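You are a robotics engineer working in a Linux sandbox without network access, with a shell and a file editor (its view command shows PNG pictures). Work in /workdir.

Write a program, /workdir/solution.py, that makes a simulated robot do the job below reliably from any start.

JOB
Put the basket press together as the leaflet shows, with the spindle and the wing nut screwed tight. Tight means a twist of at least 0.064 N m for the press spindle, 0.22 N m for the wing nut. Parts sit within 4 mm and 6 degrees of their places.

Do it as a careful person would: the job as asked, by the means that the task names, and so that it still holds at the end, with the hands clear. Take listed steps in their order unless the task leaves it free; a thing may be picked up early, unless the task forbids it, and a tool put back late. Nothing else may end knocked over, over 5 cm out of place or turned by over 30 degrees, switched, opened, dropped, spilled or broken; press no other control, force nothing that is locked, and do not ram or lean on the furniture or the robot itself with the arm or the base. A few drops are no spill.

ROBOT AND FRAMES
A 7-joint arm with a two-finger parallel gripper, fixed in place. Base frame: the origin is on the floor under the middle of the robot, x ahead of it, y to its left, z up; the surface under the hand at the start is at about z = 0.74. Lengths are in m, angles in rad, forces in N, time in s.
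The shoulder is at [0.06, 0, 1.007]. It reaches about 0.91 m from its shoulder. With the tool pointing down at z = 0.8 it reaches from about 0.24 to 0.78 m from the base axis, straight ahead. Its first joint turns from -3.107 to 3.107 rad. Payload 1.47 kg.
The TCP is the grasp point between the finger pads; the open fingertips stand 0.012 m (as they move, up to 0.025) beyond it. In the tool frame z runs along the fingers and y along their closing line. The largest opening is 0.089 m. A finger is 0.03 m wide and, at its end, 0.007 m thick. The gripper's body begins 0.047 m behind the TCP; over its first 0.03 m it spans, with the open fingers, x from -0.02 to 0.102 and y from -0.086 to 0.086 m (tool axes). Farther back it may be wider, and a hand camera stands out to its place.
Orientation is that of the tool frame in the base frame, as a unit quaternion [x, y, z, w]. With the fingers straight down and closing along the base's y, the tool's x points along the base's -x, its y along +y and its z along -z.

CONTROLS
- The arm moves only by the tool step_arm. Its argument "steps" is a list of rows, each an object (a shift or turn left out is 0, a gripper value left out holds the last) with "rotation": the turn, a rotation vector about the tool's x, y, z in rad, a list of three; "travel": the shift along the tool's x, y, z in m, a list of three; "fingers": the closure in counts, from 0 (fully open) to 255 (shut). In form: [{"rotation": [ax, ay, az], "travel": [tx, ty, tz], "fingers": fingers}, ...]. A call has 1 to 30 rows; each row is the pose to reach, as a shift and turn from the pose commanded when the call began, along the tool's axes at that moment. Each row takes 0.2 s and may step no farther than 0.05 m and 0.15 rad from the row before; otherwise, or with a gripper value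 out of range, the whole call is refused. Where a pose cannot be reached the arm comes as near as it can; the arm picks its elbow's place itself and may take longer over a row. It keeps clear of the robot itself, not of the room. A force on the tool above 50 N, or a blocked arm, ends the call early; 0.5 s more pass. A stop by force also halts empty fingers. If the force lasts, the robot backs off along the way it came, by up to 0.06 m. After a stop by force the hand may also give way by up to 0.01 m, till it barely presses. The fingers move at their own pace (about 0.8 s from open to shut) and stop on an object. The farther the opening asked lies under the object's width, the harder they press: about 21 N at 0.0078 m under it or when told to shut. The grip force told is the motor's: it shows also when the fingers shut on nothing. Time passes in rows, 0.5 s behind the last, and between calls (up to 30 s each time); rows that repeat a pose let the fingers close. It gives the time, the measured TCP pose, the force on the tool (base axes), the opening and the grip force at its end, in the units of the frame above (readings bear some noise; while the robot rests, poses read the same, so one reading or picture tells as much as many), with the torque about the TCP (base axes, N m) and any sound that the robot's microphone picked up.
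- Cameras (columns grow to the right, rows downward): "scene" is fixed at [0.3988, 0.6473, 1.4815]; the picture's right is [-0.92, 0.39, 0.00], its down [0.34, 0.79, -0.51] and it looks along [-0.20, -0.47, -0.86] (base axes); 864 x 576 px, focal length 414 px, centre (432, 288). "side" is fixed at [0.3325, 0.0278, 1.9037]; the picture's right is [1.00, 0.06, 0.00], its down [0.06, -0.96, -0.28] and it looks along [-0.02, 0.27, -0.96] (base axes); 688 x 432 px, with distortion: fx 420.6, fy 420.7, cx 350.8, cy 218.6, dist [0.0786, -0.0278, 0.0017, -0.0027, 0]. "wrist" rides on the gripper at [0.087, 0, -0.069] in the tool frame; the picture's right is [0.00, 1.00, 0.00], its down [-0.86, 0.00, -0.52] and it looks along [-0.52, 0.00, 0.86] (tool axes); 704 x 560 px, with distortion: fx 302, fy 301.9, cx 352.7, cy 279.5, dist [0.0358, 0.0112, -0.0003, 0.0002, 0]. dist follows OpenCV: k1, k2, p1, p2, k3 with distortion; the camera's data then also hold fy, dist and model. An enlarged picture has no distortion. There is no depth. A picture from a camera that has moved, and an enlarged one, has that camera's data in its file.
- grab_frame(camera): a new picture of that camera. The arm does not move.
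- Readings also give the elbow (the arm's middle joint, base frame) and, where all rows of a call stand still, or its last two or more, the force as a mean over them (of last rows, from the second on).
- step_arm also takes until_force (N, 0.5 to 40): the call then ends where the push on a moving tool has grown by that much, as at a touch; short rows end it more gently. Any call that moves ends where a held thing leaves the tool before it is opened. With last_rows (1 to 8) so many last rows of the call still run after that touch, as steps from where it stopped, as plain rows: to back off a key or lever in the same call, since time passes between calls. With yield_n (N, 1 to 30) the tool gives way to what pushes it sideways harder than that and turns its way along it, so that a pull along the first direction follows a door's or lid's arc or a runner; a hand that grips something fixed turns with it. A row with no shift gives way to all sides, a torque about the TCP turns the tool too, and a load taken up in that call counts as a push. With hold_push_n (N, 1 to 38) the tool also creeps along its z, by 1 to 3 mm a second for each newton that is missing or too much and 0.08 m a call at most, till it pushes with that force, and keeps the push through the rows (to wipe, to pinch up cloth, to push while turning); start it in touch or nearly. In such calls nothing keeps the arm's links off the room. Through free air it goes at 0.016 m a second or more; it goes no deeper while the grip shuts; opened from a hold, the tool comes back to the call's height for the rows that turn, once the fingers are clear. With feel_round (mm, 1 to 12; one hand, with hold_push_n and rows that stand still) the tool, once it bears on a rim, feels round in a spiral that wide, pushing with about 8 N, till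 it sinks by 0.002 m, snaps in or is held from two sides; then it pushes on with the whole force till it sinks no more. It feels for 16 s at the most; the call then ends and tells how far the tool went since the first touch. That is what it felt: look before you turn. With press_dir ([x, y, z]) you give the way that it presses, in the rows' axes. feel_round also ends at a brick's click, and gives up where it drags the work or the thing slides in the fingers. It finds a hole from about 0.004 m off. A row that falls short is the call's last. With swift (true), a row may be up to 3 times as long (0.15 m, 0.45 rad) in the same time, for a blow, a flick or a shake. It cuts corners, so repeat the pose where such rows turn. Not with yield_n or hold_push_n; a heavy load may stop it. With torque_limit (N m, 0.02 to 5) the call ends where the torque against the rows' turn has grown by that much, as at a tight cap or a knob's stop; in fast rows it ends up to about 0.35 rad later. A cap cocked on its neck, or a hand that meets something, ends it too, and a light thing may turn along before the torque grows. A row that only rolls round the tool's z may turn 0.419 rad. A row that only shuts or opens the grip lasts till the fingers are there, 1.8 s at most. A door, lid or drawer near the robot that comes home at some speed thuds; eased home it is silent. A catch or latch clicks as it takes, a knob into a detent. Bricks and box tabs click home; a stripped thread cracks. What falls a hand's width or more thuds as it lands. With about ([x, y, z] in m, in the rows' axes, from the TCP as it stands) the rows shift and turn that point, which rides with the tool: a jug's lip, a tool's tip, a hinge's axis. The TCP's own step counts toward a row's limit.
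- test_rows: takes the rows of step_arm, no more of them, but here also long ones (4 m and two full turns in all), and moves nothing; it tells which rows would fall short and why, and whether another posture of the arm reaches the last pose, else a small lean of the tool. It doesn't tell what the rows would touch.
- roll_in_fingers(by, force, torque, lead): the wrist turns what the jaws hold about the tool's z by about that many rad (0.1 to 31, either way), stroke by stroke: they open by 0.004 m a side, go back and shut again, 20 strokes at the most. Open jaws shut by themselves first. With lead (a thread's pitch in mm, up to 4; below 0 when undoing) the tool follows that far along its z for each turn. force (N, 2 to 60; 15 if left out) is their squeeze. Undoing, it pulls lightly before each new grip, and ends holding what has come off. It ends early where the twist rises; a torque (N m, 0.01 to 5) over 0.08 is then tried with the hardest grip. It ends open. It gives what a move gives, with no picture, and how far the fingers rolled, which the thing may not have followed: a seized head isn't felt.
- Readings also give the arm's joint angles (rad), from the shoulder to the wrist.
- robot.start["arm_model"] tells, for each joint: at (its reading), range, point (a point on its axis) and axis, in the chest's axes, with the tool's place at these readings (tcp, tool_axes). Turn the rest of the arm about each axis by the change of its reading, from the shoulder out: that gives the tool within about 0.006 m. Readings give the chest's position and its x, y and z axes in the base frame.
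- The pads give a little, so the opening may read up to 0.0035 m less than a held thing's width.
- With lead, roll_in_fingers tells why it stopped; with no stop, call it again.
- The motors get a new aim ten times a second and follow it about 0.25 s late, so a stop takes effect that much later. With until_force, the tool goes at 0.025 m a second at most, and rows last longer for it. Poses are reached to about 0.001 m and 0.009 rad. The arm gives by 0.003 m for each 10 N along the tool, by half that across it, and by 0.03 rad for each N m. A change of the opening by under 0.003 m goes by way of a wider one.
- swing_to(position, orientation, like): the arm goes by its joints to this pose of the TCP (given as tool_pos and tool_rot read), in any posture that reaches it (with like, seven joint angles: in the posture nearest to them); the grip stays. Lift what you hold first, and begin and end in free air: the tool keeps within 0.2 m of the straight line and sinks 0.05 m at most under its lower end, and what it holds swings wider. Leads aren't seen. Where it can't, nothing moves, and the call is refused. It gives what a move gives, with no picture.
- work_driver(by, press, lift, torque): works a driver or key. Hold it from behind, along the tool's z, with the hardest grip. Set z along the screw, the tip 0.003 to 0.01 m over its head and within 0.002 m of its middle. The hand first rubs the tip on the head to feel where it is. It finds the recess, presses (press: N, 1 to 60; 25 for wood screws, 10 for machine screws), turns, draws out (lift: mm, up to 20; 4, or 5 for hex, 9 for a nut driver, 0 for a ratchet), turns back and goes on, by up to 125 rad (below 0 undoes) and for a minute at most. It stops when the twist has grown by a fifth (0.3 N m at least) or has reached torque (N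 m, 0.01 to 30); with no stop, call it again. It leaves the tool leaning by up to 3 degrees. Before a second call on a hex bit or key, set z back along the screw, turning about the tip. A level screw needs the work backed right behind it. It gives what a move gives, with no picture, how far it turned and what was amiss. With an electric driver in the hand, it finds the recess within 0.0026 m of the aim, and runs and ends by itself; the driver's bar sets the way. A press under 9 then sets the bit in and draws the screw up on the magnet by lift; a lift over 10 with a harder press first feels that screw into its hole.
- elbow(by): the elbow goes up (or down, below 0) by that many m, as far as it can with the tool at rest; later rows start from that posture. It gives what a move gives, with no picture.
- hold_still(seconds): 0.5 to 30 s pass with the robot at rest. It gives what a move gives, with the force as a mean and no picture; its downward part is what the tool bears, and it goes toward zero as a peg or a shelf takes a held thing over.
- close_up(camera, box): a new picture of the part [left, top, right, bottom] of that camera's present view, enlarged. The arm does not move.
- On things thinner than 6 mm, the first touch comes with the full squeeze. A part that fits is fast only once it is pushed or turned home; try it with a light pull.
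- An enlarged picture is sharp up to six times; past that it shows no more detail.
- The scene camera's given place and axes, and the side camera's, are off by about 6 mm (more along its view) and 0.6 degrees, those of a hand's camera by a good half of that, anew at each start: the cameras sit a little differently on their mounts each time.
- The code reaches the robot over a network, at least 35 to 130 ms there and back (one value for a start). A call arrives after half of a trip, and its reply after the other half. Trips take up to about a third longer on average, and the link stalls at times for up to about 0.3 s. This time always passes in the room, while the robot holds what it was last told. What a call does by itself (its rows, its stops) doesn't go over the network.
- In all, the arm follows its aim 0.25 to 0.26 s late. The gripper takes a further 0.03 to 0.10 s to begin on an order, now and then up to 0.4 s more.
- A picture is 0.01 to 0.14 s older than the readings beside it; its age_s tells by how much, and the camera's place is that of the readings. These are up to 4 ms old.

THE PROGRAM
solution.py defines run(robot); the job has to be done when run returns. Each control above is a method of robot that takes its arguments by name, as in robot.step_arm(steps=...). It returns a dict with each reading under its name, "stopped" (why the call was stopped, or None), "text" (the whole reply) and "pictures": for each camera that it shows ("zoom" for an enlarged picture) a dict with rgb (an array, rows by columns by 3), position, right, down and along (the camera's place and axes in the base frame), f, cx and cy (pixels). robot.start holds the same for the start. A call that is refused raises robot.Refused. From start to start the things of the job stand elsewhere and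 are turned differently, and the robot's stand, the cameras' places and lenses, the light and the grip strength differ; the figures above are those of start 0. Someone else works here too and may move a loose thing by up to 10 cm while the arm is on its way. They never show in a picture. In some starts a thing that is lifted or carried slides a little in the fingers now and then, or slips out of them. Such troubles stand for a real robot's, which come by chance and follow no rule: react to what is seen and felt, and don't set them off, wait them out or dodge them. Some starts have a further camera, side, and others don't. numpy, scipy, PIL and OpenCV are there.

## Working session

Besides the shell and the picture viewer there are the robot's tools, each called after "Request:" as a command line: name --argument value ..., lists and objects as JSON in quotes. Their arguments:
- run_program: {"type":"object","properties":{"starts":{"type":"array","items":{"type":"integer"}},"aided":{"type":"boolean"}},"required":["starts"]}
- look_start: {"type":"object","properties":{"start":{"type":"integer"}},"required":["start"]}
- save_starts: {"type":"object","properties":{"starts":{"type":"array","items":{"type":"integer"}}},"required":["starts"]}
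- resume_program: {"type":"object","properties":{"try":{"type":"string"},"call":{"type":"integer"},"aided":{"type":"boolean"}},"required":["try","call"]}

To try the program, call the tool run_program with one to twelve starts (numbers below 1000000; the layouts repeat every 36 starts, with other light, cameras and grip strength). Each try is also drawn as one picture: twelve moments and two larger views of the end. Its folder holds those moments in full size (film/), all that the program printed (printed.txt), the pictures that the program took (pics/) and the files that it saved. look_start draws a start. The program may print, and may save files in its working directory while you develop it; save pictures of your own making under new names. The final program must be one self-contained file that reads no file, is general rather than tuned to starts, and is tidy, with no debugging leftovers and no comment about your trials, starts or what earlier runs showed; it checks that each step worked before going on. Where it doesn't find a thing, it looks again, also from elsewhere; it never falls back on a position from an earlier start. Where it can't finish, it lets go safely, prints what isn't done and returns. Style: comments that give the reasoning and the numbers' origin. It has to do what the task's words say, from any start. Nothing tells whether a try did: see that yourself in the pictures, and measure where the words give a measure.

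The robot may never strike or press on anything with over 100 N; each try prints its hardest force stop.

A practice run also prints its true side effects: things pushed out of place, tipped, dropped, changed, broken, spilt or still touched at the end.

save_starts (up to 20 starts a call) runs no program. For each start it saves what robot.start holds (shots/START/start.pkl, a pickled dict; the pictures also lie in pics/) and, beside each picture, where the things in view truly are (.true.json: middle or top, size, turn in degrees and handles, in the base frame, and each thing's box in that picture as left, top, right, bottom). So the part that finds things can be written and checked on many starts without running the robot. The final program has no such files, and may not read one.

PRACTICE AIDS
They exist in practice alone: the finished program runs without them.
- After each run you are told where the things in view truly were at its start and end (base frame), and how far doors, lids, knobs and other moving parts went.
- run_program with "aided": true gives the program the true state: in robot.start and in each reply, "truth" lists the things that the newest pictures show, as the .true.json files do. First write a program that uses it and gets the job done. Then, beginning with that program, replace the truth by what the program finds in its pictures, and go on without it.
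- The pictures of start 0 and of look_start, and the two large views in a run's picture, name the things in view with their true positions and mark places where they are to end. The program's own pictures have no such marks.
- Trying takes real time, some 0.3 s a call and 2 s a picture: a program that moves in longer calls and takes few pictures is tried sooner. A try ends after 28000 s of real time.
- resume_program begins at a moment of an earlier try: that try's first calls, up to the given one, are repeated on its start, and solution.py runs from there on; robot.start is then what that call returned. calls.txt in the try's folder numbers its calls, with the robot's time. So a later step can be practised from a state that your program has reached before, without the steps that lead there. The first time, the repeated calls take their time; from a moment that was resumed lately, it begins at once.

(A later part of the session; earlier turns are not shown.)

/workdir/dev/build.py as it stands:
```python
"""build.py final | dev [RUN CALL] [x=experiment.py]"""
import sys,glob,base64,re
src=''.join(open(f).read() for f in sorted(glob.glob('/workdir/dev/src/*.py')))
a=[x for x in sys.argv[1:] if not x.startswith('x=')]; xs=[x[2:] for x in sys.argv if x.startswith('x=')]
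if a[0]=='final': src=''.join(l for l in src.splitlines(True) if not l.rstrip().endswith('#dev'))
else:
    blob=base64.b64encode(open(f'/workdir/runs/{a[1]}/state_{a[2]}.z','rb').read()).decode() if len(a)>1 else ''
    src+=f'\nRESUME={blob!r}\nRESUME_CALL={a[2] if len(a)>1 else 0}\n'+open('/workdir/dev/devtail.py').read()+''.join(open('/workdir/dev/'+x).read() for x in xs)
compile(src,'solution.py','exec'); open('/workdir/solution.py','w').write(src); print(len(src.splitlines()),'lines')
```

```bash
cd /workdir; cat dev/src/70_job.py
```

```text
# ---------------------------------------------------------------------------
# Handling a part
# ---------------------------------------------------------------------------

SAG = 0.015        # room under a carried part, should it slide in the fingers


class GiveUp(Exception):
    """The job can't be finished."""


def expect(stopped):
    if stopped:
        raise Mishap(stopped.split(';')[0])


def believed(T, support, expected):
    """Whether a fit is to be believed. Of a thing that is just where it was expected, less need show."""
    return support > SURE or support > 0.7 * SURE and close(T, expected, 0.002, 0.02)


class Worker:
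    """The arm at the bench: it finds, takes, carries and sets down."""

    def __init__(self, robot):
        self.arm, self.bench = Arm(robot), Bench()
        self.held = self.grip = None
        self.spare = []                # where the held part was meant to go, if not to its place in the press
        self.tries = 0                 # at setting the held part down

    # ----- getting about -----

    def travel(self, T):
        """Through free air to T."""
        arm, hand = self.arm, HAND + finger_solids(round(self.arm.width, 3))
        arm.untangle(empty=not self.held)
        if self.held:
            hand += self.held.shape.solids.at(self.held.seat) + self.held.shape.solids.at(
                inverse(arm.pose) @ shifted(self.held.pose, -SAG * UP))
        corners = [arm.pose, T]
        if self.bench.room is not None:
            kit = self.bench.solids(*filter(None, [self.held]))
            corners = way_to(self.bench, kit, hand, arm.pivot, arm.pose, T, laden=bool(self.held))
        log('way', *[round(T[2, 3], 2) for T in corners[::3]]) if self.held else None  #dev
        expect(arm.follow([eased(one, arm.pivot) for one in swung(corners, 0.004)], 0.03 if self.held else 0.045))

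    def view_from(self, point, roll, tilt, distance):
        """A picture with this point in its middle."""
        bench, T = self.bench, hand_pose(point, polar(point)[1] + roll, tilt)
        for farther in np.arange(0, 0.2, 0.02):
            T = shifted(T, point - apply(T @ MOUNT, (distance + farther) * UP))
            if bench.room is None or min(clearances(bench, bench.solids(), HAND + finger_solids(OPEN), T)) > 0.02:
                break
        self.travel(T)
        return self.arm.look(apply(pose(point), 0.1 * DRUM * [1.3, 1.3, 0.3]))

    def overview(self, distance, heading, z=1.24):
        """A picture straight down from high above everything."""
        self.travel(hand_pose(cartesian(distance, heading, z - 0.1), heading, 0.52))
        return self.arm.look()

    def look_at(self, *things):
        """A picture from where the hand is, enlarged round these things."""
        return self.arm.look(np.vstack([thing.shape.solids.at(thing.pose).skin for thing in things if thing]))

    # ----- keeping track -----

    def track(self, thing, view):
        """Bring the pose of a thing on the table up to date. Tells whether the view shows it."""
        T, support = self.bench.fit(thing, thing.pose, [view], 0.005)
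        log('track', thing.name, support, 1000 * (T - thing.pose)[:2, 3], wrap(yaw_of(T) - yaw_of(thing.pose)))  #dev
        seen = believed(T, support, thing.pose)
        if seen:
            thing.put(T)
        return seen

    def search_for(self, thing):
        """Look for a thing that isn't where it was: from above that place, then from farther round."""
        distance, heading = polar(thing.pose[:3, 3])
        views = []
        for nearer, aside in [(0, 0), (0.1, 0.3), (0.1, -0.3), (0.25, 0.7), (0.25, -0.7)]:
            views.append(self.overview(np.clip(distance - nearer, 0.35, 0.66), heading + aside))
            # In one view, a stave that stands looks much like one that lies.
            if len(views) > (thing in self.bench.staves) and self.bench.spot(thing, views[-2:]):
                log('found', thing.name, thing.pose[:3, 3], yaw_of(thing.pose), round(thing.shape.height, 3))  #dev
                return True
        return False

    def find(self, thing):
        if not self.search_for(thing):
            raise GiveUp(f'the {thing.name} is nowhere to be seen')

    def in_hand(self, view):
        """Bring the seat of the held part up to date. Tells whether the view shows it."""
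        thing = self.held
        if thing.shape is SPINDLE and abs(thing.seat[2, 2]) < 0.85:
            # Held aslant, its upper end is out of sight and a slide looks like a swing; so its way down is only felt.
            return not self.dropped()
        T, support = self.bench.fit_held(thing, view, self.top_of(thing) - self.tips())
        d = inverse(view.tool) @ T @ inverse(thing.seat)  #dev
        log('in hand', thing.name, support, 1000 * d[:3, 3], np.degrees(rotvec(d)), 1000 * self.arm.width)  #dev
        seen = believed(T, support, view.tool @ thing.seat)
        if seen:
            thing.put(inverse(view.tool) @ T, self.arm)
            self.arm.pivot = thing.seat[:3, 3]
        return seen

    def measure(self, thing, views, turns=0.0):
        """Where these views show a part that was set down, and its support."""
        self.track(thing.base, views[-1])
        T, support = self.bench.fit_seated(thing, views, turns)
        log('measure', thing.name, support, 1000 * (T - thing.pose)[:3, 3], np.degrees(rotvec(T @ inverse(thing.pose))))  #dev
        return T, support

    def seated(self, thing):
        """Whether a part sits where it was put, by less than the task allows. If not, find out where it is."""
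        views, best, most = [], None, 0
        for roll in (None, 1.0, -1.0):
            middle = apply(thing.pose, thing.shape.height / 2 * UP)
            views.append(self.view_from(middle, roll, 0.1, 0.26) if roll else self.look_at(thing, thing.base))
            T, support = self.measure(thing, views[-2:])
            if support > most:
                best, most = T, support
            # Two views judge the height better than one, but mustn't overrule it with a much poorer fit.
            if support > max(SURE, most - 0.08) and close(T, thing.pose, 0.0035, 0.08):
                return True
            log('NOT SEATED')  #dev
        if most > SURE:
            thing.put(inverse(thing.base.pose) @ best, thing.base, thing.depth)
        elif believed(T, support, thing.pose):
            return True
        else:
            self.find(thing)
        return False

    # ----- taking -----

    def passing(self, thing, grip):
        """From how far above this grip the fingers pass the part's top."""
        tips = finger_solids(round(grip.opening, 3)).at(spin(grip.skew) @ grip.seat).at(thing.pose).skin[:, 2].min()
        return thing.shape.solids.at(thing.pose).skin[:, 2].max() + 0.006 - tips

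    def take(self, thing, grip):
        """Go to a part, see that it is still there, and grip it."""
        arm, whole, planned = self.arm, thing.base or thing, thing.pose
        T = planned @ spin(grip.skew) @ grip.seat
        arm.fingers(grip.opening)
        self.travel(shifted(T, max(0.07, self.passing(thing, grip) + 0.03) * UP))
        if not self.track(whole, arm.look()):
            self.find(whole)
        elif close(planned, thing.pose, 0.008, 0.3):
            return self.grasp(thing, grip)
        raise Mishap(f'the {whole.name} has moved')

    def grasp(self, thing, grip):
        arm, T = self.arm, thing.pose @ spin(grip.skew) @ grip.seat
        expect(arm.line(shifted(T, self.passing(thing, grip) * UP), T, until_force=6))
        arm.settle(T)
        arm.fingers(grip.width - 0.012)        # 8 mm under the width gives the full squeeze
        log('gripped', 1000 * arm.width, 1000 * (arm.pose - T)[:3, 3], arm.reply['wrist_force'], arm.reply['grip_force'])  #dev
        if not -0.0035 < arm.width - grip.width < 0.002:
            arm.fingers(grip.opening)
            raise Mishap(f'the fingers missed the {thing.name}')

    def pick(self, thing, grip, goal):
        arm, depth = self.arm, thing.depth
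        log('take', thing.name, thing.pose[:3, 3], 'pick', to_joint_like(thing.pose @ spin(grip.skew) @ grip.seat), 'place', to_joint_like(pose_of(goal) @ grip.seat), goal.base and goal.base.name)  #dev
        self.take(thing, grip)
        seat = inverse(arm.pose) @ thing.pose @ spin(grip.skew)
        seat[1, 3] = inverse(grip.seat)[1, 3]          # the jaws have centred it
        if goal.base:                                  # a fallen part that is to be stood up counts as standing from now on
            rest, thing.shape = thing.shape.rest, thing.shape.standing
            seat, grip, goal = seat @ rest, grip._replace(seat=inverse(rest) @ grip.seat), goal._replace(seat=goal.seat @ rest)
        thing.put(seat, arm)
        self.held, self.grip, self.tries, arm.pivot = thing, grip, 0, seat[:3, 3]
        self.spare = [goal] * (goal.base is not self.bench.pan)
        expect(arm.lift(depth + 0.012, pace=0.008))

    def pick_for(self, thing, goals):
        """Pick a part up for one of these goals; or, if other parts stand in the hand's way, one of those."""
        bench = self.bench
        loose = sorted((other for other in bench.things if other.base is None and other.shape in GRIPS
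                        and other is not thing), key=lambda other: apart(other.pose, thing.pose))
        for count in range(len(loose[:3]) + 1):
            leg = Plan(bench, thing, *loose[:count]).first_leg(goals)
            if leg and count:
                other = loose[count - 1]
                leg = Plan(bench, other).first_leg(free_spots(bench, other, keep_off=thing))
            if leg:
                return self.pick(other if count else thing, *leg)
        raise GiveUp(f"the {thing.name} stands where the hand can't take it")

    # ----- setting down -----

    def top_of(self, base):
        return max(thing.shape.solids.at(thing.pose).skin[:, 2].max() for thing in [base, *self.bench.within(base)])

    def tips(self):
        """The height of the fingers' lowest corner."""
        return finger_solids(round(self.arm.width, 3)).at(self.arm.pose).skin[:, 2].min()

    def hold_at(self, goal, rise):
        """The tool's pose that has the held part so far above its goal."""
        return shifted(pose_of(goal), rise * UP) @ inverse(self.held.seat)

    def goal_for(self, goals):
        """The best of these goals for the part as it sits in the fingers, or else a place to change the grip."""
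        plan, grips = Plan(self.bench, self.held), [self.grip._replace(seat=inverse(self.held.seat), skew=0.0)]
        leg = plan.best(None, grips, self.spare or goals) or plan.best(None, grips, plan.stopovers())
        if not leg:
            raise GiveUp(f"the {self.held.name} sits in the fingers so that it can't be set down")
        return leg[1]

    def aim(self, goals):
        """Bring the held part over one of these goals, and see both in one picture."""
        for _ in range(5):
            goal = self.goal_for(goals)
            base, planned = goal.base, self.hold_at(goal, 0)
            top = TABLE + 0.02 if base is None else self.top_of(base)
            self.travel(self.hold_at(goal, top + 0.02 + SAG - pose_of(goal)[2, 3]))
            view = self.look_at(self.held, base)
            if not self.in_hand(view):
                raise Mishap(f"the {self.held.name} doesn't sit in the fingers as it was taken")
            if base and not self.track(base, view):
                self.find(base)
            elif close(planned, self.hold_at(goal, 0), 0.006, 0.05):
                return goal
        raise Mishap(f"the {self.held.name} and its place don't keep still")

    def above(self, goal):
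        """How far the held part is above the height at which it may be let go."""
        return self.held.pose[2, 3] - pose_of(goal)[2, 3] - goal.short

    def lower(self, goal, feel):
        """Set the held part into its seat; with feel, it is moved about on the rim till it sinks in."""
        arm = self.arm
        mouth = self.hold_at(goal, goal.depth + 0.004)
        expect(arm.line(mouth, until_force=6))
        arm.settle(mouth)
        mark('mouth', self, goal)  #dev
        # On till it bears, even if it has slid less in the fingers than it seemed to.
        slid = max(0, (self.hold_at(goal, 0) - pose_of(goal) @ self.grip.seat)[2, 3])
        stopped = arm.line(self.hold_at(goal, goal.short - 0.002 if goal.short else -0.004 - slid), pace=0.004, until_force=5)
        log('lowered', bool(stopped), 1000 * self.above(goal), 1000 * (self.held.pose - pose_of(goal))[:2, 3], arm.reply['wrist_force'])  #dev
        for _ in range(8):
            if self.dropped():
                raise Mishap(f'the {self.held.name} has left the fingers')
            left = self.above(goal)
            if left < 0.003 or goal.short and left < 0.02:
                return
            # It binds, as the hand is stiff and a little off. Let the hand give way sideways, or open the way by feel.
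            arm.press(8, **(dict(feel_round=4) if feel else dict(yield_n=2)))
            log('pushed', arm.reply['stopped'], 1000 * self.above(goal), 1000 * (self.held.pose - pose_of(goal))[:2, 3], arm.reply['wrist_force'])  #dev
            if left - self.above(goal) < 0.002:
                break
        # It may be down all the same, having slid in the fingers; and if it is well guided, it will go on by itself.
        self.in_hand(arm.look())
        if self.above(goal) > max(0.006, goal.depth - 0.045):
            raise Mishap(f"the {self.held.name} doesn't go down")

    def let_go(self, goal):
        self.arm.fingers(self.grip.width + LET_GO)
        self.held.put(goal.seat, goal.base, goal.depth)
        self.held, self.arm.pivot = None, np.zeros(3)

    def withdraw(self, thing, by=0.03):
        """Up, till the fingertips are so far above this thing."""
        expect(self.arm.lift(max(0.005, self.top_of(thing) + by - self.tips()), pace=0.012))

    def set_down(self, goals):
        """Put the held part in one of these goals, or else aside. Tells whether it is now in the press."""
        thing = self.held
        self.tries += 1
        goal = self.aim(goals if self.tries <= 3 else [])
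        self.lower(goal, feel=self.tries == 3)
        left = max(0, self.above(goal))
        self.let_go(goal)
        self.withdraw(thing, 0.03 + left)
        seated = goal.base and self.seated(thing)
        if not goal.base and not self.track(thing, self.look_at(thing)):
            self.find(thing)
        self.arm.raise_elbow()
        return seated and goal.base is self.bench.pan

    def fit(self, thing, goals):
        """Bring a part to one of these goals, or at least a stage nearer. Tells whether it is there."""
        if not self.held:
            self.pick_for(thing, goals)
        return self.set_down(goals if self.held is thing else [])

    # ----- mishaps -----

    def dropped(self):
        """Whether the jaws have shut as far as they were told to, so that nothing is between them."""
        return self.held and self.arm.width < max(0, self.grip.width - 0.012) + 0.0015

    def recover(self):
        """After a mishap, get the hand clear and find out how things stand."""
        arm, lost = self.arm, self.dropped() and self.held
        mark('mishap', self)  #dev
        self.arm.robot.grab_frame(camera='scene')  #dev
        arm.look()  #dev
        if lost:
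            lost.put(upright((*lost.pose[:2, 3], TABLE), yaw_of(lost.pose)))
            self.held, arm.pivot = None, np.zeros(3)
        elif not self.held and arm.reply['grip_force'] > 3:
            arm.fingers(arm.width + LET_GO)
        arm.lift(0.03, pace=0.008)
        arm.raise_elbow()
        if lost:
            self.find(lost)

    def persist(self, name, step):
        """Repeat a step till it tells that it is done."""
        shaken = False
        for _ in range(14):
            try:
                if shaken:
                    self.recover()
                    shaken = False
                mark('step ' + name, self) if self.bench.room is not None else None  #dev
                if step():
                    return
            except Mishap as mishap:
                print(f'{name}: {mishap}')
                log('MISHAP', name, mishap, 1000 * self.arm.width, self.arm.pose[:3, 3], self.arm.reply['wrist_force'])  #dev
                shaken = True
        raise GiveUp(f'too many mishaps with {name}')

    def leave(self):
        """Put down what is held, in a free place if that can be done and else where the hand is, and get clear."""
        arm = self.arm
        for _ in range(2):
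            with contextlib.suppress(GiveUp, Mishap):
                if self.held and not self.dropped():
                    self.set_down([])
        with contextlib.suppress(Mishap):
            if self.held and not self.dropped():
                arm.lift(TABLE - arm.pose[2, 3], until_force=4)
            arm.fingers(arm.width + 2 * LET_GO)
            arm.lift(0.1, pace=0.012)
```

```bash
cd /workdir; cat dev/src/80_press.py dev/devtail.py; cat dev/x3.py dev/stats.py dev/lib.py dev/ed.py; ls runs
```

```text
# ---------------------------------------------------------------------------
# The leaflet's steps. Each tells whether it is done, and is called again till it is.
# ---------------------------------------------------------------------------

HUB_TOP = FLOOR + DISC.height + FOLLOWER.height
SPINDLE_TOP = SPINDLE_HOME + SPINDLE_LENGTH
NUT_HOME = HUB_TOP + 2 * BLOCK.height + WASHER.height
# The room that the press will take up.
PRESS = (tube(0.069, 0, FLOOR + STAVE_TOP) + HOOP.solids.at(upright((FLOOR + STAVE_SHOULDER) * UP, PI / 2))
         + tube(BLOCK.radius, 0, NUT_HOME) + tube(BORE, 0, SPINDLE_TOP))
# Some 40 to 50 % more than the task asks for, since a twist is read with a noise of 0.02 N m.
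SPINDLE_TWIST, NUT_TWIST = 0.1, 0.31


class Job(Worker):
    def __init__(self, robot):
        super().__init__(robot)
        self.fitted = []               # the parts of the steps that are done

    def survey(self):
        arm, bench = self.arm, self.bench
        # The wrist may begin turned far round: unwind it high above the table.
        expect(arm.lift(max(0.01, 1.15 - arm.pose[2, 3])))
        expect(arm.unwind())
        arm.raise_elbow()

        views, first = [], polar(arm.pose[:3, 3])[1]
        for heading in (first, 0.4, -0.4, 1.2, -1.2):
            views.append(self.overview(0.42, heading, 1.27))
            bench.tint = np.median(views[-1].image[:300, :, 1:], (0, 1))
            if bench.spot(bench.pan, views[-1:]):
                break
        else:
            raise GiveUp('the pan is nowhere to be seen')
        centre, heading = bench.pan.pose[:3, 3] + FLOOR * UP, polar(bench.pan.pose[:3, 3])[1]
        views += [self.overview(0.5, heading + 0.7), self.overview(0.56, heading), self.overview(0.58, heading - 0.55)]
        views += [self.view_from(centre, roll, 0.0, 0.46) for roll in (-1.6, 1.6)]
        self.calibrate(views)

        for distance, aside in [(0.4, -0.9), (0.4, 1.0), (0.68, 0.45), (0.68, -0.35), (0.3, 0.0), (None, None)]:
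            missing = [thing for thing in bench.things if thing.base is None and not thing.known
                       and not bench.spot(thing, views)]
            if not missing:
                break
            if distance is None:
                raise GiveUp('not found: ' + ', '.join(thing.name for thing in missing))
            views.append(self.overview(distance, heading + aside))
        bench.map_room(views)
        # Now that it is known where the hand may go, views from as near as the work will be.
        self.calibrate(views + [self.view_from(centre, roll, 0.3, 0.31) for roll in (2.2, 0.0)])
        return True

    def calibrate(self, views):
        self.bench.take_tint(views)
        error = self.bench.calibrate(views)
        if error is None:
            raise Mishap("the pictures of the pan don't agree")
        self.arm.error = error

    def draw_pan_near(self):
        """The parts go in from straight above, which the arm can do up to 0.635 m from its first axis.

        A pan that stands farther off is drawn in by its ring of sockets, with the fingers as a hook.
        """
        arm, bench, pan = self.arm, self.bench, self.bench.pan
        distance, heading = polar(pan.pose[:3, 3])
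        if distance < 0.635:
            return True
        others = bench.solids(pan)
        aside = max((0, 0.2, -0.2, 0.4, -0.4), key=lambda aside: others.gap(
            PAN.solids.at(shifted(pan.pose, (0.625 - distance) / np.cos(aside) * level(heading + aside))), 0.015))
        opening, play = 0.03, 0.034            # fingers so far open meet the ring so far from its middle
        back = -level(heading + aside)
        inside = hand_pose(apply(pan.pose, (FLOOR + 0.005 + fingertip(opening)) * UP), heading + aside)
        arm.fingers(opening)
        self.travel(shifted(inside, 0.1 * UP))
        if self.track(pan, arm.look()):
            expect(arm.line(inside, until_force=6))
            stopped = arm.line(shifted(inside, (play + (distance - 0.622) / np.cos(aside)) * back), pace=0.004, until_force=30)
            log('dragged', stopped, arm.reply['wrist_force'])  #dev
            pan.put(shifted(pan.pose, max(0, (arm.pose - inside)[:3, 3] @ back - play) * back))
            arm.line(shifted(arm.pose, -0.012 * back))
            self.withdraw(pan)
        self.find(pan)
        return False

    def clear_behind(self):
        """The arm can't reach over the finished press for a far part, so such parts are fetched while the pan is empty."""
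        bench = self.bench
        if self.held:
            return self.set_down([])
        for thing in [bench.hoop, bench.follower, *bench.blocks, bench.washer, bench.nut]:
            later = Plan(bench, thing, *(part for part in bench.things if part.shape in GRIPS))
            later.kit += PRESS.at(bench.pan.pose)
            if not later.can_take(Goal(None, thing.pose)):
                with contextlib.suppress(GiveUp):      # if it can't be moved, it may yet be got when its turn comes
                    self.pick_for(thing, [spot for spot in free_spots(bench, thing) if later.can_take(spot)])
                    return False
        return True

    def stack(self, thing, z, top, short=0.0):
        """Put a round part on the press's axis, with its underside at z; from top on down it is guided."""
        return self.fit(thing, [Goal(self.bench.pan, upright(z * UP, yaw), top - z, short) for yaw in ALL_ROUND])

    def next_of(self, things):
        """Of these like parts, the one to go on with: that in the hand or in work, else the nearest.

        A fallen stave waits till the rack has room for the hand to stand it up.
        """
        left = [thing for thing in things if thing not in self.fitted]
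        return min(left, key=lambda thing: (thing is not self.held, thing.base is not self.bench.pan,
                                            thing.shape in FALLEN, polar(thing.pose[:3, 3])[0]))

    def fit_disc(self):
        return self.stack(self.bench.disc, FLOOR, SOCKET_TOP)

    def fit_stave(self):
        """From the far side round to the near one, so that only the last has to go in between two."""
        bench, stave = self.bench, self.next_of(self.bench.staves)
        sockets = [socket_pose(k) for k in range(12)
                   if all(apart(socket_pose(k), other.seat) > 0.01 for other in self.fitted)]
        socket = max(sockets, key=lambda seat: polar(apply(bench.pan.pose, seat[:3, 3]))[0])
        return self.fit(stave, [Goal(bench.pan, socket @ spin(yaw), SOCKET_TOP - FLOOR) for yaw in (0, PI)])

    def fit_hoop(self):
        """It rests on the staves' shoulders, with its ears square to the spout."""
        seats = [upright((FLOOR + STAVE_SHOULDER) * UP, yaw) for yaw in (PI / 2, -PI / 2)]
        return self.fit(self.bench.hoop, [Goal(self.bench.pan, seat, STAVE_TOP - STAVE_SHOULDER) for seat in seats])

    def fit_follower(self):
        return self.stack(self.bench.follower, FLOOR + DISC.height, FLOOR + STAVE_TOP)

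    def fit_spindle(self):
        return self.stack(self.bench.spindle, SPINDLE_LOOSE, HUB_TOP)

    def screw_spindle(self):
        arm, pan, spindle = self.arm, self.bench.pan, self.bench.spindle
        here = Goal(pan, spindle.seat)
        leg = Plan(self.bench, spindle).best(here, grips_at((0, 0), ALL_ROUND, 0.016, 0.14, [0.0]), [here])
        if not leg:
            raise GiveUp("the hand can't get at the spindle from straight above")
        self.take(spindle, leg[0])
        start = arm.pose[2, 3]
        arm.call('roll_in_fingers', by=31, force=15, torque=SPINDLE_TWIST, lead=1000 * PITCH)
        tight = 'torque asked' in arm.reply['text']
        log('rolled', 1000 * (arm.pose[2, 3] - start), arm.reply['text'].split('chest axes')[-1][50:].replace('\n', ' '), arm.reply['stopped'])  #dev
        sunk = max(SPINDLE_HOME, spindle.seat[2, 3] + arm.pose[2, 3] - start)
        spindle.put(pose((SPINDLE_HOME if tight else sunk) * UP), pan)
        self.withdraw(spindle)
        expect(arm.unwind())
        return self.seated(spindle) and tight

    def fit_lower_block(self):
        """The spindle's top would meet the palm, so this block slides down its last 16 mm by itself."""
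        return self.stack(self.next_of(self.bench.blocks), HUB_TOP, SPINDLE_TOP, 0.016)

    def fit_upper_block(self):
        return self.stack(self.next_of(self.bench.blocks), HUB_TOP + BLOCK.height, SPINDLE_TOP)

    def fit_washer(self):
        return self.stack(self.bench.washer, HUB_TOP + 2 * BLOCK.height, SPINDLE_TOP)

    def fit_nut(self):
        return self.stack(self.bench.nut, NUT_LOOSE, SPINDLE_TOP)

    def screw_nut(self):
        """By half turns, from a quarter turn to one side of the arm to as much to the other."""
        arm, pan, nut = self.arm, self.bench.pan, self.bench.nut
        grips = grips_at((0, 0), [0, PI], 0.030, 0.005, [0.0], play=0.01)
        snug = tight = False
        for _ in range(30):
            grip = min(grips, key=lambda grip: abs(wrap(roll_of(nut.pose @ grip.seat) - 0.9)))
            T = shifted(nut.pose @ grip.seat, (self.passing(nut, grip) + 0.004) * UP)
            if apart(T, arm.pose) > 0.005 or lean_of(arm.pose) < PI - 0.05:
                arm.fingers(grip.opening)
                self.travel(T)
            expect(arm.roll(roll_of(arm.pose) - roll_of(T)))
            T, support = self.measure(nut, [self.look_at(nut, pan)], turns=0.7)
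            if support > SURE:
                nut.put(upright((T[2, 3] - TABLE) * UP, yaw_of(T) - yaw_of(pan.pose)), pan)
            if tight:
                return nut.seat[2, 3] < NUT_HOME + 0.003
            self.grasp(nut, grip)
            start = roll_of(arm.pose)
            if snug:
                tight = self.tighten(NUT_TWIST)
            else:
                snug = bool(arm.roll(start + PI / 2, PITCH, pace=0.14, torque_limit=0.5 * NUT_TWIST))
            turned = start - roll_of(arm.pose)
            log('stroke', snug, tight, turned, 1000 * nut.seat[2, 3], arm.reply['wrist_force'], arm.reply['moment'], 1000 * arm.width)  #dev
            nut.put(shifted(nut.seat @ spin(-turned), -PITCH * turned / (2 * PI) * UP), pan)
            arm.fingers(grip.opening)
            self.withdraw(nut, 0.01)
        raise GiveUp("the wing nut doesn't come tight")

    def tighten(self, twist):
        """Turn on in small steps till the hand, at rest, holds this twist. Tells whether it came to that."""
        arm = self.arm
        while roll_of(arm.pose) > -PI / 2:
            expect(arm.roll(0.07, PITCH, pace=0.04))
            log('twist', roll_of(arm.pose), arm.reply['moment'], arm.reply['wrist_force'], 1000 * arm.width)  #dev
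            if arm.reply['moment'][2] > twist:
                for _ in range(3): arm.call('hold_still', seconds=0.5); log('held', arm.reply['moment'])  #dev
                return True
        return False

    def inspect(self):
        """With the hand clear, see from two sides that all that shows of the press is still in place."""
        bench = self.bench
        centre = apply(bench.pan.pose, HUB_TOP * UP)
        self.withdraw(bench.nut)
        self.arm.fingers(OPEN)
        views = [self.view_from(centre, roll, 0.0, 0.3) for roll in (1.2, -1.2)]
        self.track(bench.pan, views[-1])
        for thing in bench.within(bench.pan):
            T, support = refine(thing.shape, thing.pose, views, bench.solids(thing), SEATED_PLAY)
            log('end', thing.name, support, 1000 * (T - thing.pose)[:3, 3], np.degrees(rotvec(T @ inverse(thing.pose))))  #dev
            # The disc is hidden by now, and of the others little shows.
            if thing is not bench.disc and (support < SURE / 2 or not close(T, thing.pose, 0.004, 0.1)):
                raise GiveUp(f'the {thing.name} seems to have left its place')
        return True

    def steps(self):
        return [('finding the parts', self.survey), ('the pan', self.draw_pan_near),
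                ('fetching far parts', self.clear_behind), ('the drain disc', self.fit_disc),
                *[(f'stave {k + 1}', self.fit_stave) for k in range(12)], ('the hoop', self.fit_hoop),
                ('the follower', self.fit_follower), ('the spindle', self.fit_spindle),
                ('tightening the spindle', self.screw_spindle), ('the lower block', self.fit_lower_block),
                ('the upper block', self.fit_upper_block), ('the washer', self.fit_washer),
                ('the wing nut', self.fit_nut), ('tightening the wing nut', self.screw_nut),
                ('the last look', self.inspect)]

    def work(self):
        steps = self.steps()
        try:
            while steps:
                self.done = len(self.steps()) - len(steps)  #dev
                if self.done < SKIP: steps.pop(0); continue  #dev
                self.persist(*steps[0])
                self.fitted = self.bench.within(self.bench.pan)
                steps.pop(0)
            print('The press is put together.')
        except GiveUp as reason:
            self.leave()
            print(f'Stopped: {reason}. Not done: ' + ', '.join(name for name, _ in steps) + '.')


def run(robot):
    robot = Counted(robot)  #dev
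    job = Job(robot)  #dev
    if resumed(job): return  #dev
    return job.work()  #dev
    Job(robot).work()


import pickle, base64, zlib, time
np.set_printoptions(precision=3, suppress=True, linewidth=200)
CALLS = [RESUME_CALL]
import sys
LOG = sys.stdout if 'pics' in globals() else open('log.txt', 'w')
class Counted:
    def __init__(s, robot): s._r = robot; s.start = robot.start; s.Refused = robot.Refused; Counted.last = robot.start
    def __getattr__(s, name):
        def call(**kw):
            r = getattr(s._r, name)(**kw); CALLS[0] += 1
            if 'tool_pos' in r: Counted.last = r
            if 'fell short' in r['text'] or 'falls short' in r['text'] or 'ound' in r['text'].split('\n')[-1] or (r.get('stopped') and not ('until_force' in kw or 'torque_limit' in kw)): log('!!', name, [l for l in r['text'].split('\n') if not l.startswith(('t:', 'tool_', 'wrist_f', 'moment', 'grip', 'joint', 'elbow', 'chest'))])
            return r
        return call
def log(*a):
    print(f'[{CALLS[0]} {Counted.last["t"]:.0f}]', *[f'{x:.2f}' if isinstance(x, (float, np.floating)) else np.round(x, 3 if np.abs(x).max() < 3.2 else 1) if isinstance(x, (np.ndarray,)) else x for x in a], flush=True, file=LOG)
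def ref(job, t): return None if t is None else 'arm' if t is job.arm else job.bench.things.index(t)
def deref(job, i): return None if i is None else job.arm if i == 'arm' else job.bench.things[i]
def mark(name, job, goal=None):
    b = job.bench
    st = dict(things=[(t.seat, ref(job, t.base), t.depth) for t in b.things], fallen={i: FALLEN.index(t.shape) for i, t in enumerate(b.things) if t.shape in FALLEN}, fitted=[ref(job, t) for t in job.fitted], tint=b.tint, table=b.table.astype('f2'), room=np.minimum(b.room, .12).astype('f2'), error=job.arm.error, bias=job.arm.bias,
              pivot=job.arm.pivot, held=ref(job, job.held), grip=job.grip and tuple(job.grip), goal=goal and (ref(job, goal.base), *goal[1:]), extra={k: getattr(job, k) for k in EXTRA if hasattr(job, k)})
    open(f'state_{CALLS[0]}.z', 'wb').write(zlib.compress(pickle.dumps(st)))
    if name != 'mouth': log('==', name, 'q', np.array(Counted.last['joint angles']).round(1))
EXTRA = ['tries', 'done']
SKIP = 0
def load(job, blob):
    st = pickle.loads(zlib.decompress(blob)); b = job.bench
    for t, (seat, base, *d) in zip(b.things, st['things']): t.put(seat, deref(job, base), *(d or [t.depth if t.base is deref(job, base) else 0]))
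    job.fitted = [deref(job, i) for i in st['fitted']] if 'fitted' in st else b.within(b.pan)
    for i, k in st.get("fallen", {}).items(): b.things[i].shape = FALLEN[k]
    b.tint, b.table, b.room = st['tint'], st['table'].astype(float), st['room'].astype(float)
    job.arm.error, job.arm.bias, job.arm.pivot = st['error'], st['bias'], st['pivot']
    job.held = deref(job, st['held']); job.grip = st['grip'] and Grip(*st['grip'])
    for k, v in st['extra'].items(): setattr(job, k, v)
    return st['goal'] and Goal(deref(job, st['goal'][0]), *st['goal'][1:])
def resumed(job):
    goal = load(job, base64.b64decode(RESUME)) if RESUME else None
    global SKIP
    SKIP = getattr(job, 'done', 0)
    if 'experiment' in globals():
        experiment(job, goal); return True

def experiment(job, goal):
    rng = np.random.default_rng(int(abs(job.arm.pose[:3, 3]).sum() * 1e5))
    b, arm, orig = job.bench, job.arm, job.set_down
    victims = [b.staves[k] for k in rng.choice(12, 1, replace=False)] + [b.spindle]
    def set_down(goals):
        thing = job.held
        if thing in victims:
            victims.remove(thing)
            kit = b.solids(thing)
            cells = np.stack(np.meshgrid(MAP_X[::5], MAP_Y[::5], [TABLE], indexing='ij'), -1)[b.table > 0.1, 0]
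            reach = length(cells[:, :2] - SHOULDER[:2])
            cells = cells[(reach > 0.3) & (reach < 0.74) & (length(cells - b.pan.pose[:3, 3]) < 0.4)]
            for _ in range(600):
                c = cells[rng.integers(len(cells))]; a = rng.uniform(-PI, PI); L = thing.shape.height
                pts = c + np.linspace(-0.01, L + 0.01, 12)[:, None] * level(a) + 0.01 * UP
                if min(kit.distance(pts).min(), b.room_at(pts).min()) < 0.03: continue
                if min(b.table[int((p[0] - MAP_X[0]) / VOXEL), int((p[1] - MAP_Y[0]) / VOXEL)] for p in pts) < 0.03: continue
                P = pose(c + 0.012 * UP, turn(2, a) @ turn(1, 0.6 if thing is not b.spindle else 0.9) @ turn(2, rng.choice([0, 1, 1, 2, 3, 3] if thing is not b.spindle else [0, 2]) * PI / 2))
                T = P @ inverse(thing.seat)
                if strain(T, 0.05) < np.inf and Plan(b, thing).crowding(T, 0.06) < 0.3: break
            else:
                log('NO DROP'); return orig(goals)
            job.travel(shifted(T, 0.04 * UP)); arm.line(T)
            log('DROP', thing.name, c, a)
            arm.fingers(0.06); arm.lift(0.1); arm.fingers(0)
            raise Mishap('dropped on purpose')
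        return orig(goals)
    job.set_down = set_down
    job.work()
import sys,glob,re,numpy as np,collections
S=collections.defaultdict(list)
for d in sorted(sum((glob.glob(f'/workdir/runs/{r}_start*') for r in sys.argv[1:]),[])):
    last=False
    for l in open(d+'/log.txt'):
        if 'the last look' in l: last=True
        m=re.match(r'\[(\d+) (\d+)\] (in hand|measure|track) (.*?) (-?\d\.\d\d) \[(.*?)\] (?:\[(.*?)\])?',l)
        if m:
            p=np.array(m[6].split(),float); r=np.array((m[7] or '0').split(),float)
            S[('end ' if last else '')+m[3]+' '+m[4]].append((float(m[5]),np.hypot(*p[:2]),p[2] if len(p)>2 else 0,abs(r).max()))
for k,v in sorted(S.items()):
    v=np.array(v); print(f'{k:24}{len(v):4} sup',np.sort(v[:,0])[:4],np.median(v[:,0]).round(2),'xy',np.sort(v[:,1])[-2:].round(1),'z',v[:,2].min().round(1),v[:,2].max().round(1),'rot',v[:,3].max().round(1))
import glob
for _f in sorted(glob.glob('/workdir/dev/src/*.py')): exec(compile(open(_f).read(),_f,'exec'))
from io0 import pics
from truth import truth
from show import tile
import pickle,time
np.set_printoptions(precision=4,suppress=True,linewidth=200)
def overlay(pic,view,items,scale=1.5,others=None,hand=False):
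    im=cv2.resize(pic['rgb'][:,:,::-1],None,fx=scale,fy=scale,interpolation=cv2.INTER_CUBIC)
    if hand:
        c,_=cv2.findContours(cv2.resize(view.mask(view.hand,0).astype('u1'),im.shape[1::-1]),cv2.RETR_LIST,cv2.CHAIN_APPROX_NONE); cv2.drawContours(im,c,-1,(255,255,0),1)
    for sh,T in items:
        e=seen_edges(sh,T,view,Solids() if others is None else others)
        if len(e):
            for u in (view.pixels(apply(T,e[:,:3]))+.5)*scale-.5: cv2.circle(im,tuple((u*16).round().astype(int)),18,(0,255,0),-1,16,4)
    return im
def pk(d,n): return pickle.load(open(f'/workdir/runs/{d}/{n}.pkl','rb'))
RESUME='';RESUME_CALL=0
exec(open('/workdir/dev/devtail.py').read())
class Fake:
    def __init__(s,T=None):
        T=hand_pose((.4,0,1.15),0) if T is None else T
        s.start=dict(tool_pos=T[:3,3],tool_rot=Rotation.from_matrix(T[:3,:3]).as_quat(),gripper_width=.089,t=0)
Counted.last={'t':0}
def state(run,call):
    job=Job(Fake()); goal=load(job,open(f'/workdir/runs/{run}/state_{call}.z','rb').read()); return job,goal
def by_call(run):
    calls=[int(l.split()[0]) for l in open(f'/workdir/runs/{run}/calls.txt') if 'close_up' in l]
    fs=sorted(glob.glob(f'/workdir/runs/{run}/pics/*_zoom.png'),key=lambda f:int(f.split('/')[-1].split('_')[0]))
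    return dict(zip(calls,fs))
def pic(f):
    import json
    j=json.load(open(f[:-3]+'json')); j={k:np.array(v) if isinstance(v,list) else v for k,v in j.items()}; j['rgb']=cv2.imread(f)[:,:,::-1].copy(); return j
def show(items,cols=3,sc=0.7):
    ims=[]
    for run,calls in items:
        m=by_call(run)
        for c in calls:
            im=cv2.imread(m[c]); cv2.putText(im,f'{run[4:]} {c}',(5,30),0,0.8,(0,255,255),2); ims.append(im)
    tile(ims,'/workdir/dev/a.jpg',cols,sc)
def log(*a): pass
def sub(f,a,b):
    s=open('/workdir/dev/src/'+f).read(); assert s.count(a)==1,(f,a,s.count(a)); open('/workdir/dev/src/'+f,'w').write(s.replace(a,b))
002_start1
004_start7
005_start23
006_start23
007_start23
007_start59
008_start23
009_start23
010_start23
012_start16
013_start0
013_start1
013_start10
013_start19
013_start20
013_start27
013_start28
013_start29
013_start31
013_start32
013_start35
013_start9
014_start23
015_start23
016_start0
016_start23
016_start27
016_start32
017_start0
017_start1
017_start10
017_start19
017_start20
017_start24
017_start28
017_start29
017_start3
017_start32
018_start1
018_start10
018_start2
018_start28
018_start29
018_start3
018_start31
018_start32
018_start34
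018_start35
018_start4
018_start9
019_start9
020_start41
020_start42
020_start43
020_start44
020_start47
020_start48
020_start49
020_start50
020_start51
020_start52
020_start53
020_start54
021_start39
021_start44
021_start45
021_start51
021_start57
021_start58
021_start61
021_start62
021_start66
021_start69
021_start71
021_start95
022_start12
022_start23
022_start26
022_start5
023_start12
023_start23
023_start26
023_start5
024_start12
024_start19
024_start26
024_start3
024_start31
024_start8
025_start12
025_start19
025_start26
025_start31
025_start71
025_start8
```

```bash
cd /workdir; cp -r dev/src dev/src_v6; python3 dev/build.py dev
```

```text
1936 lines
```

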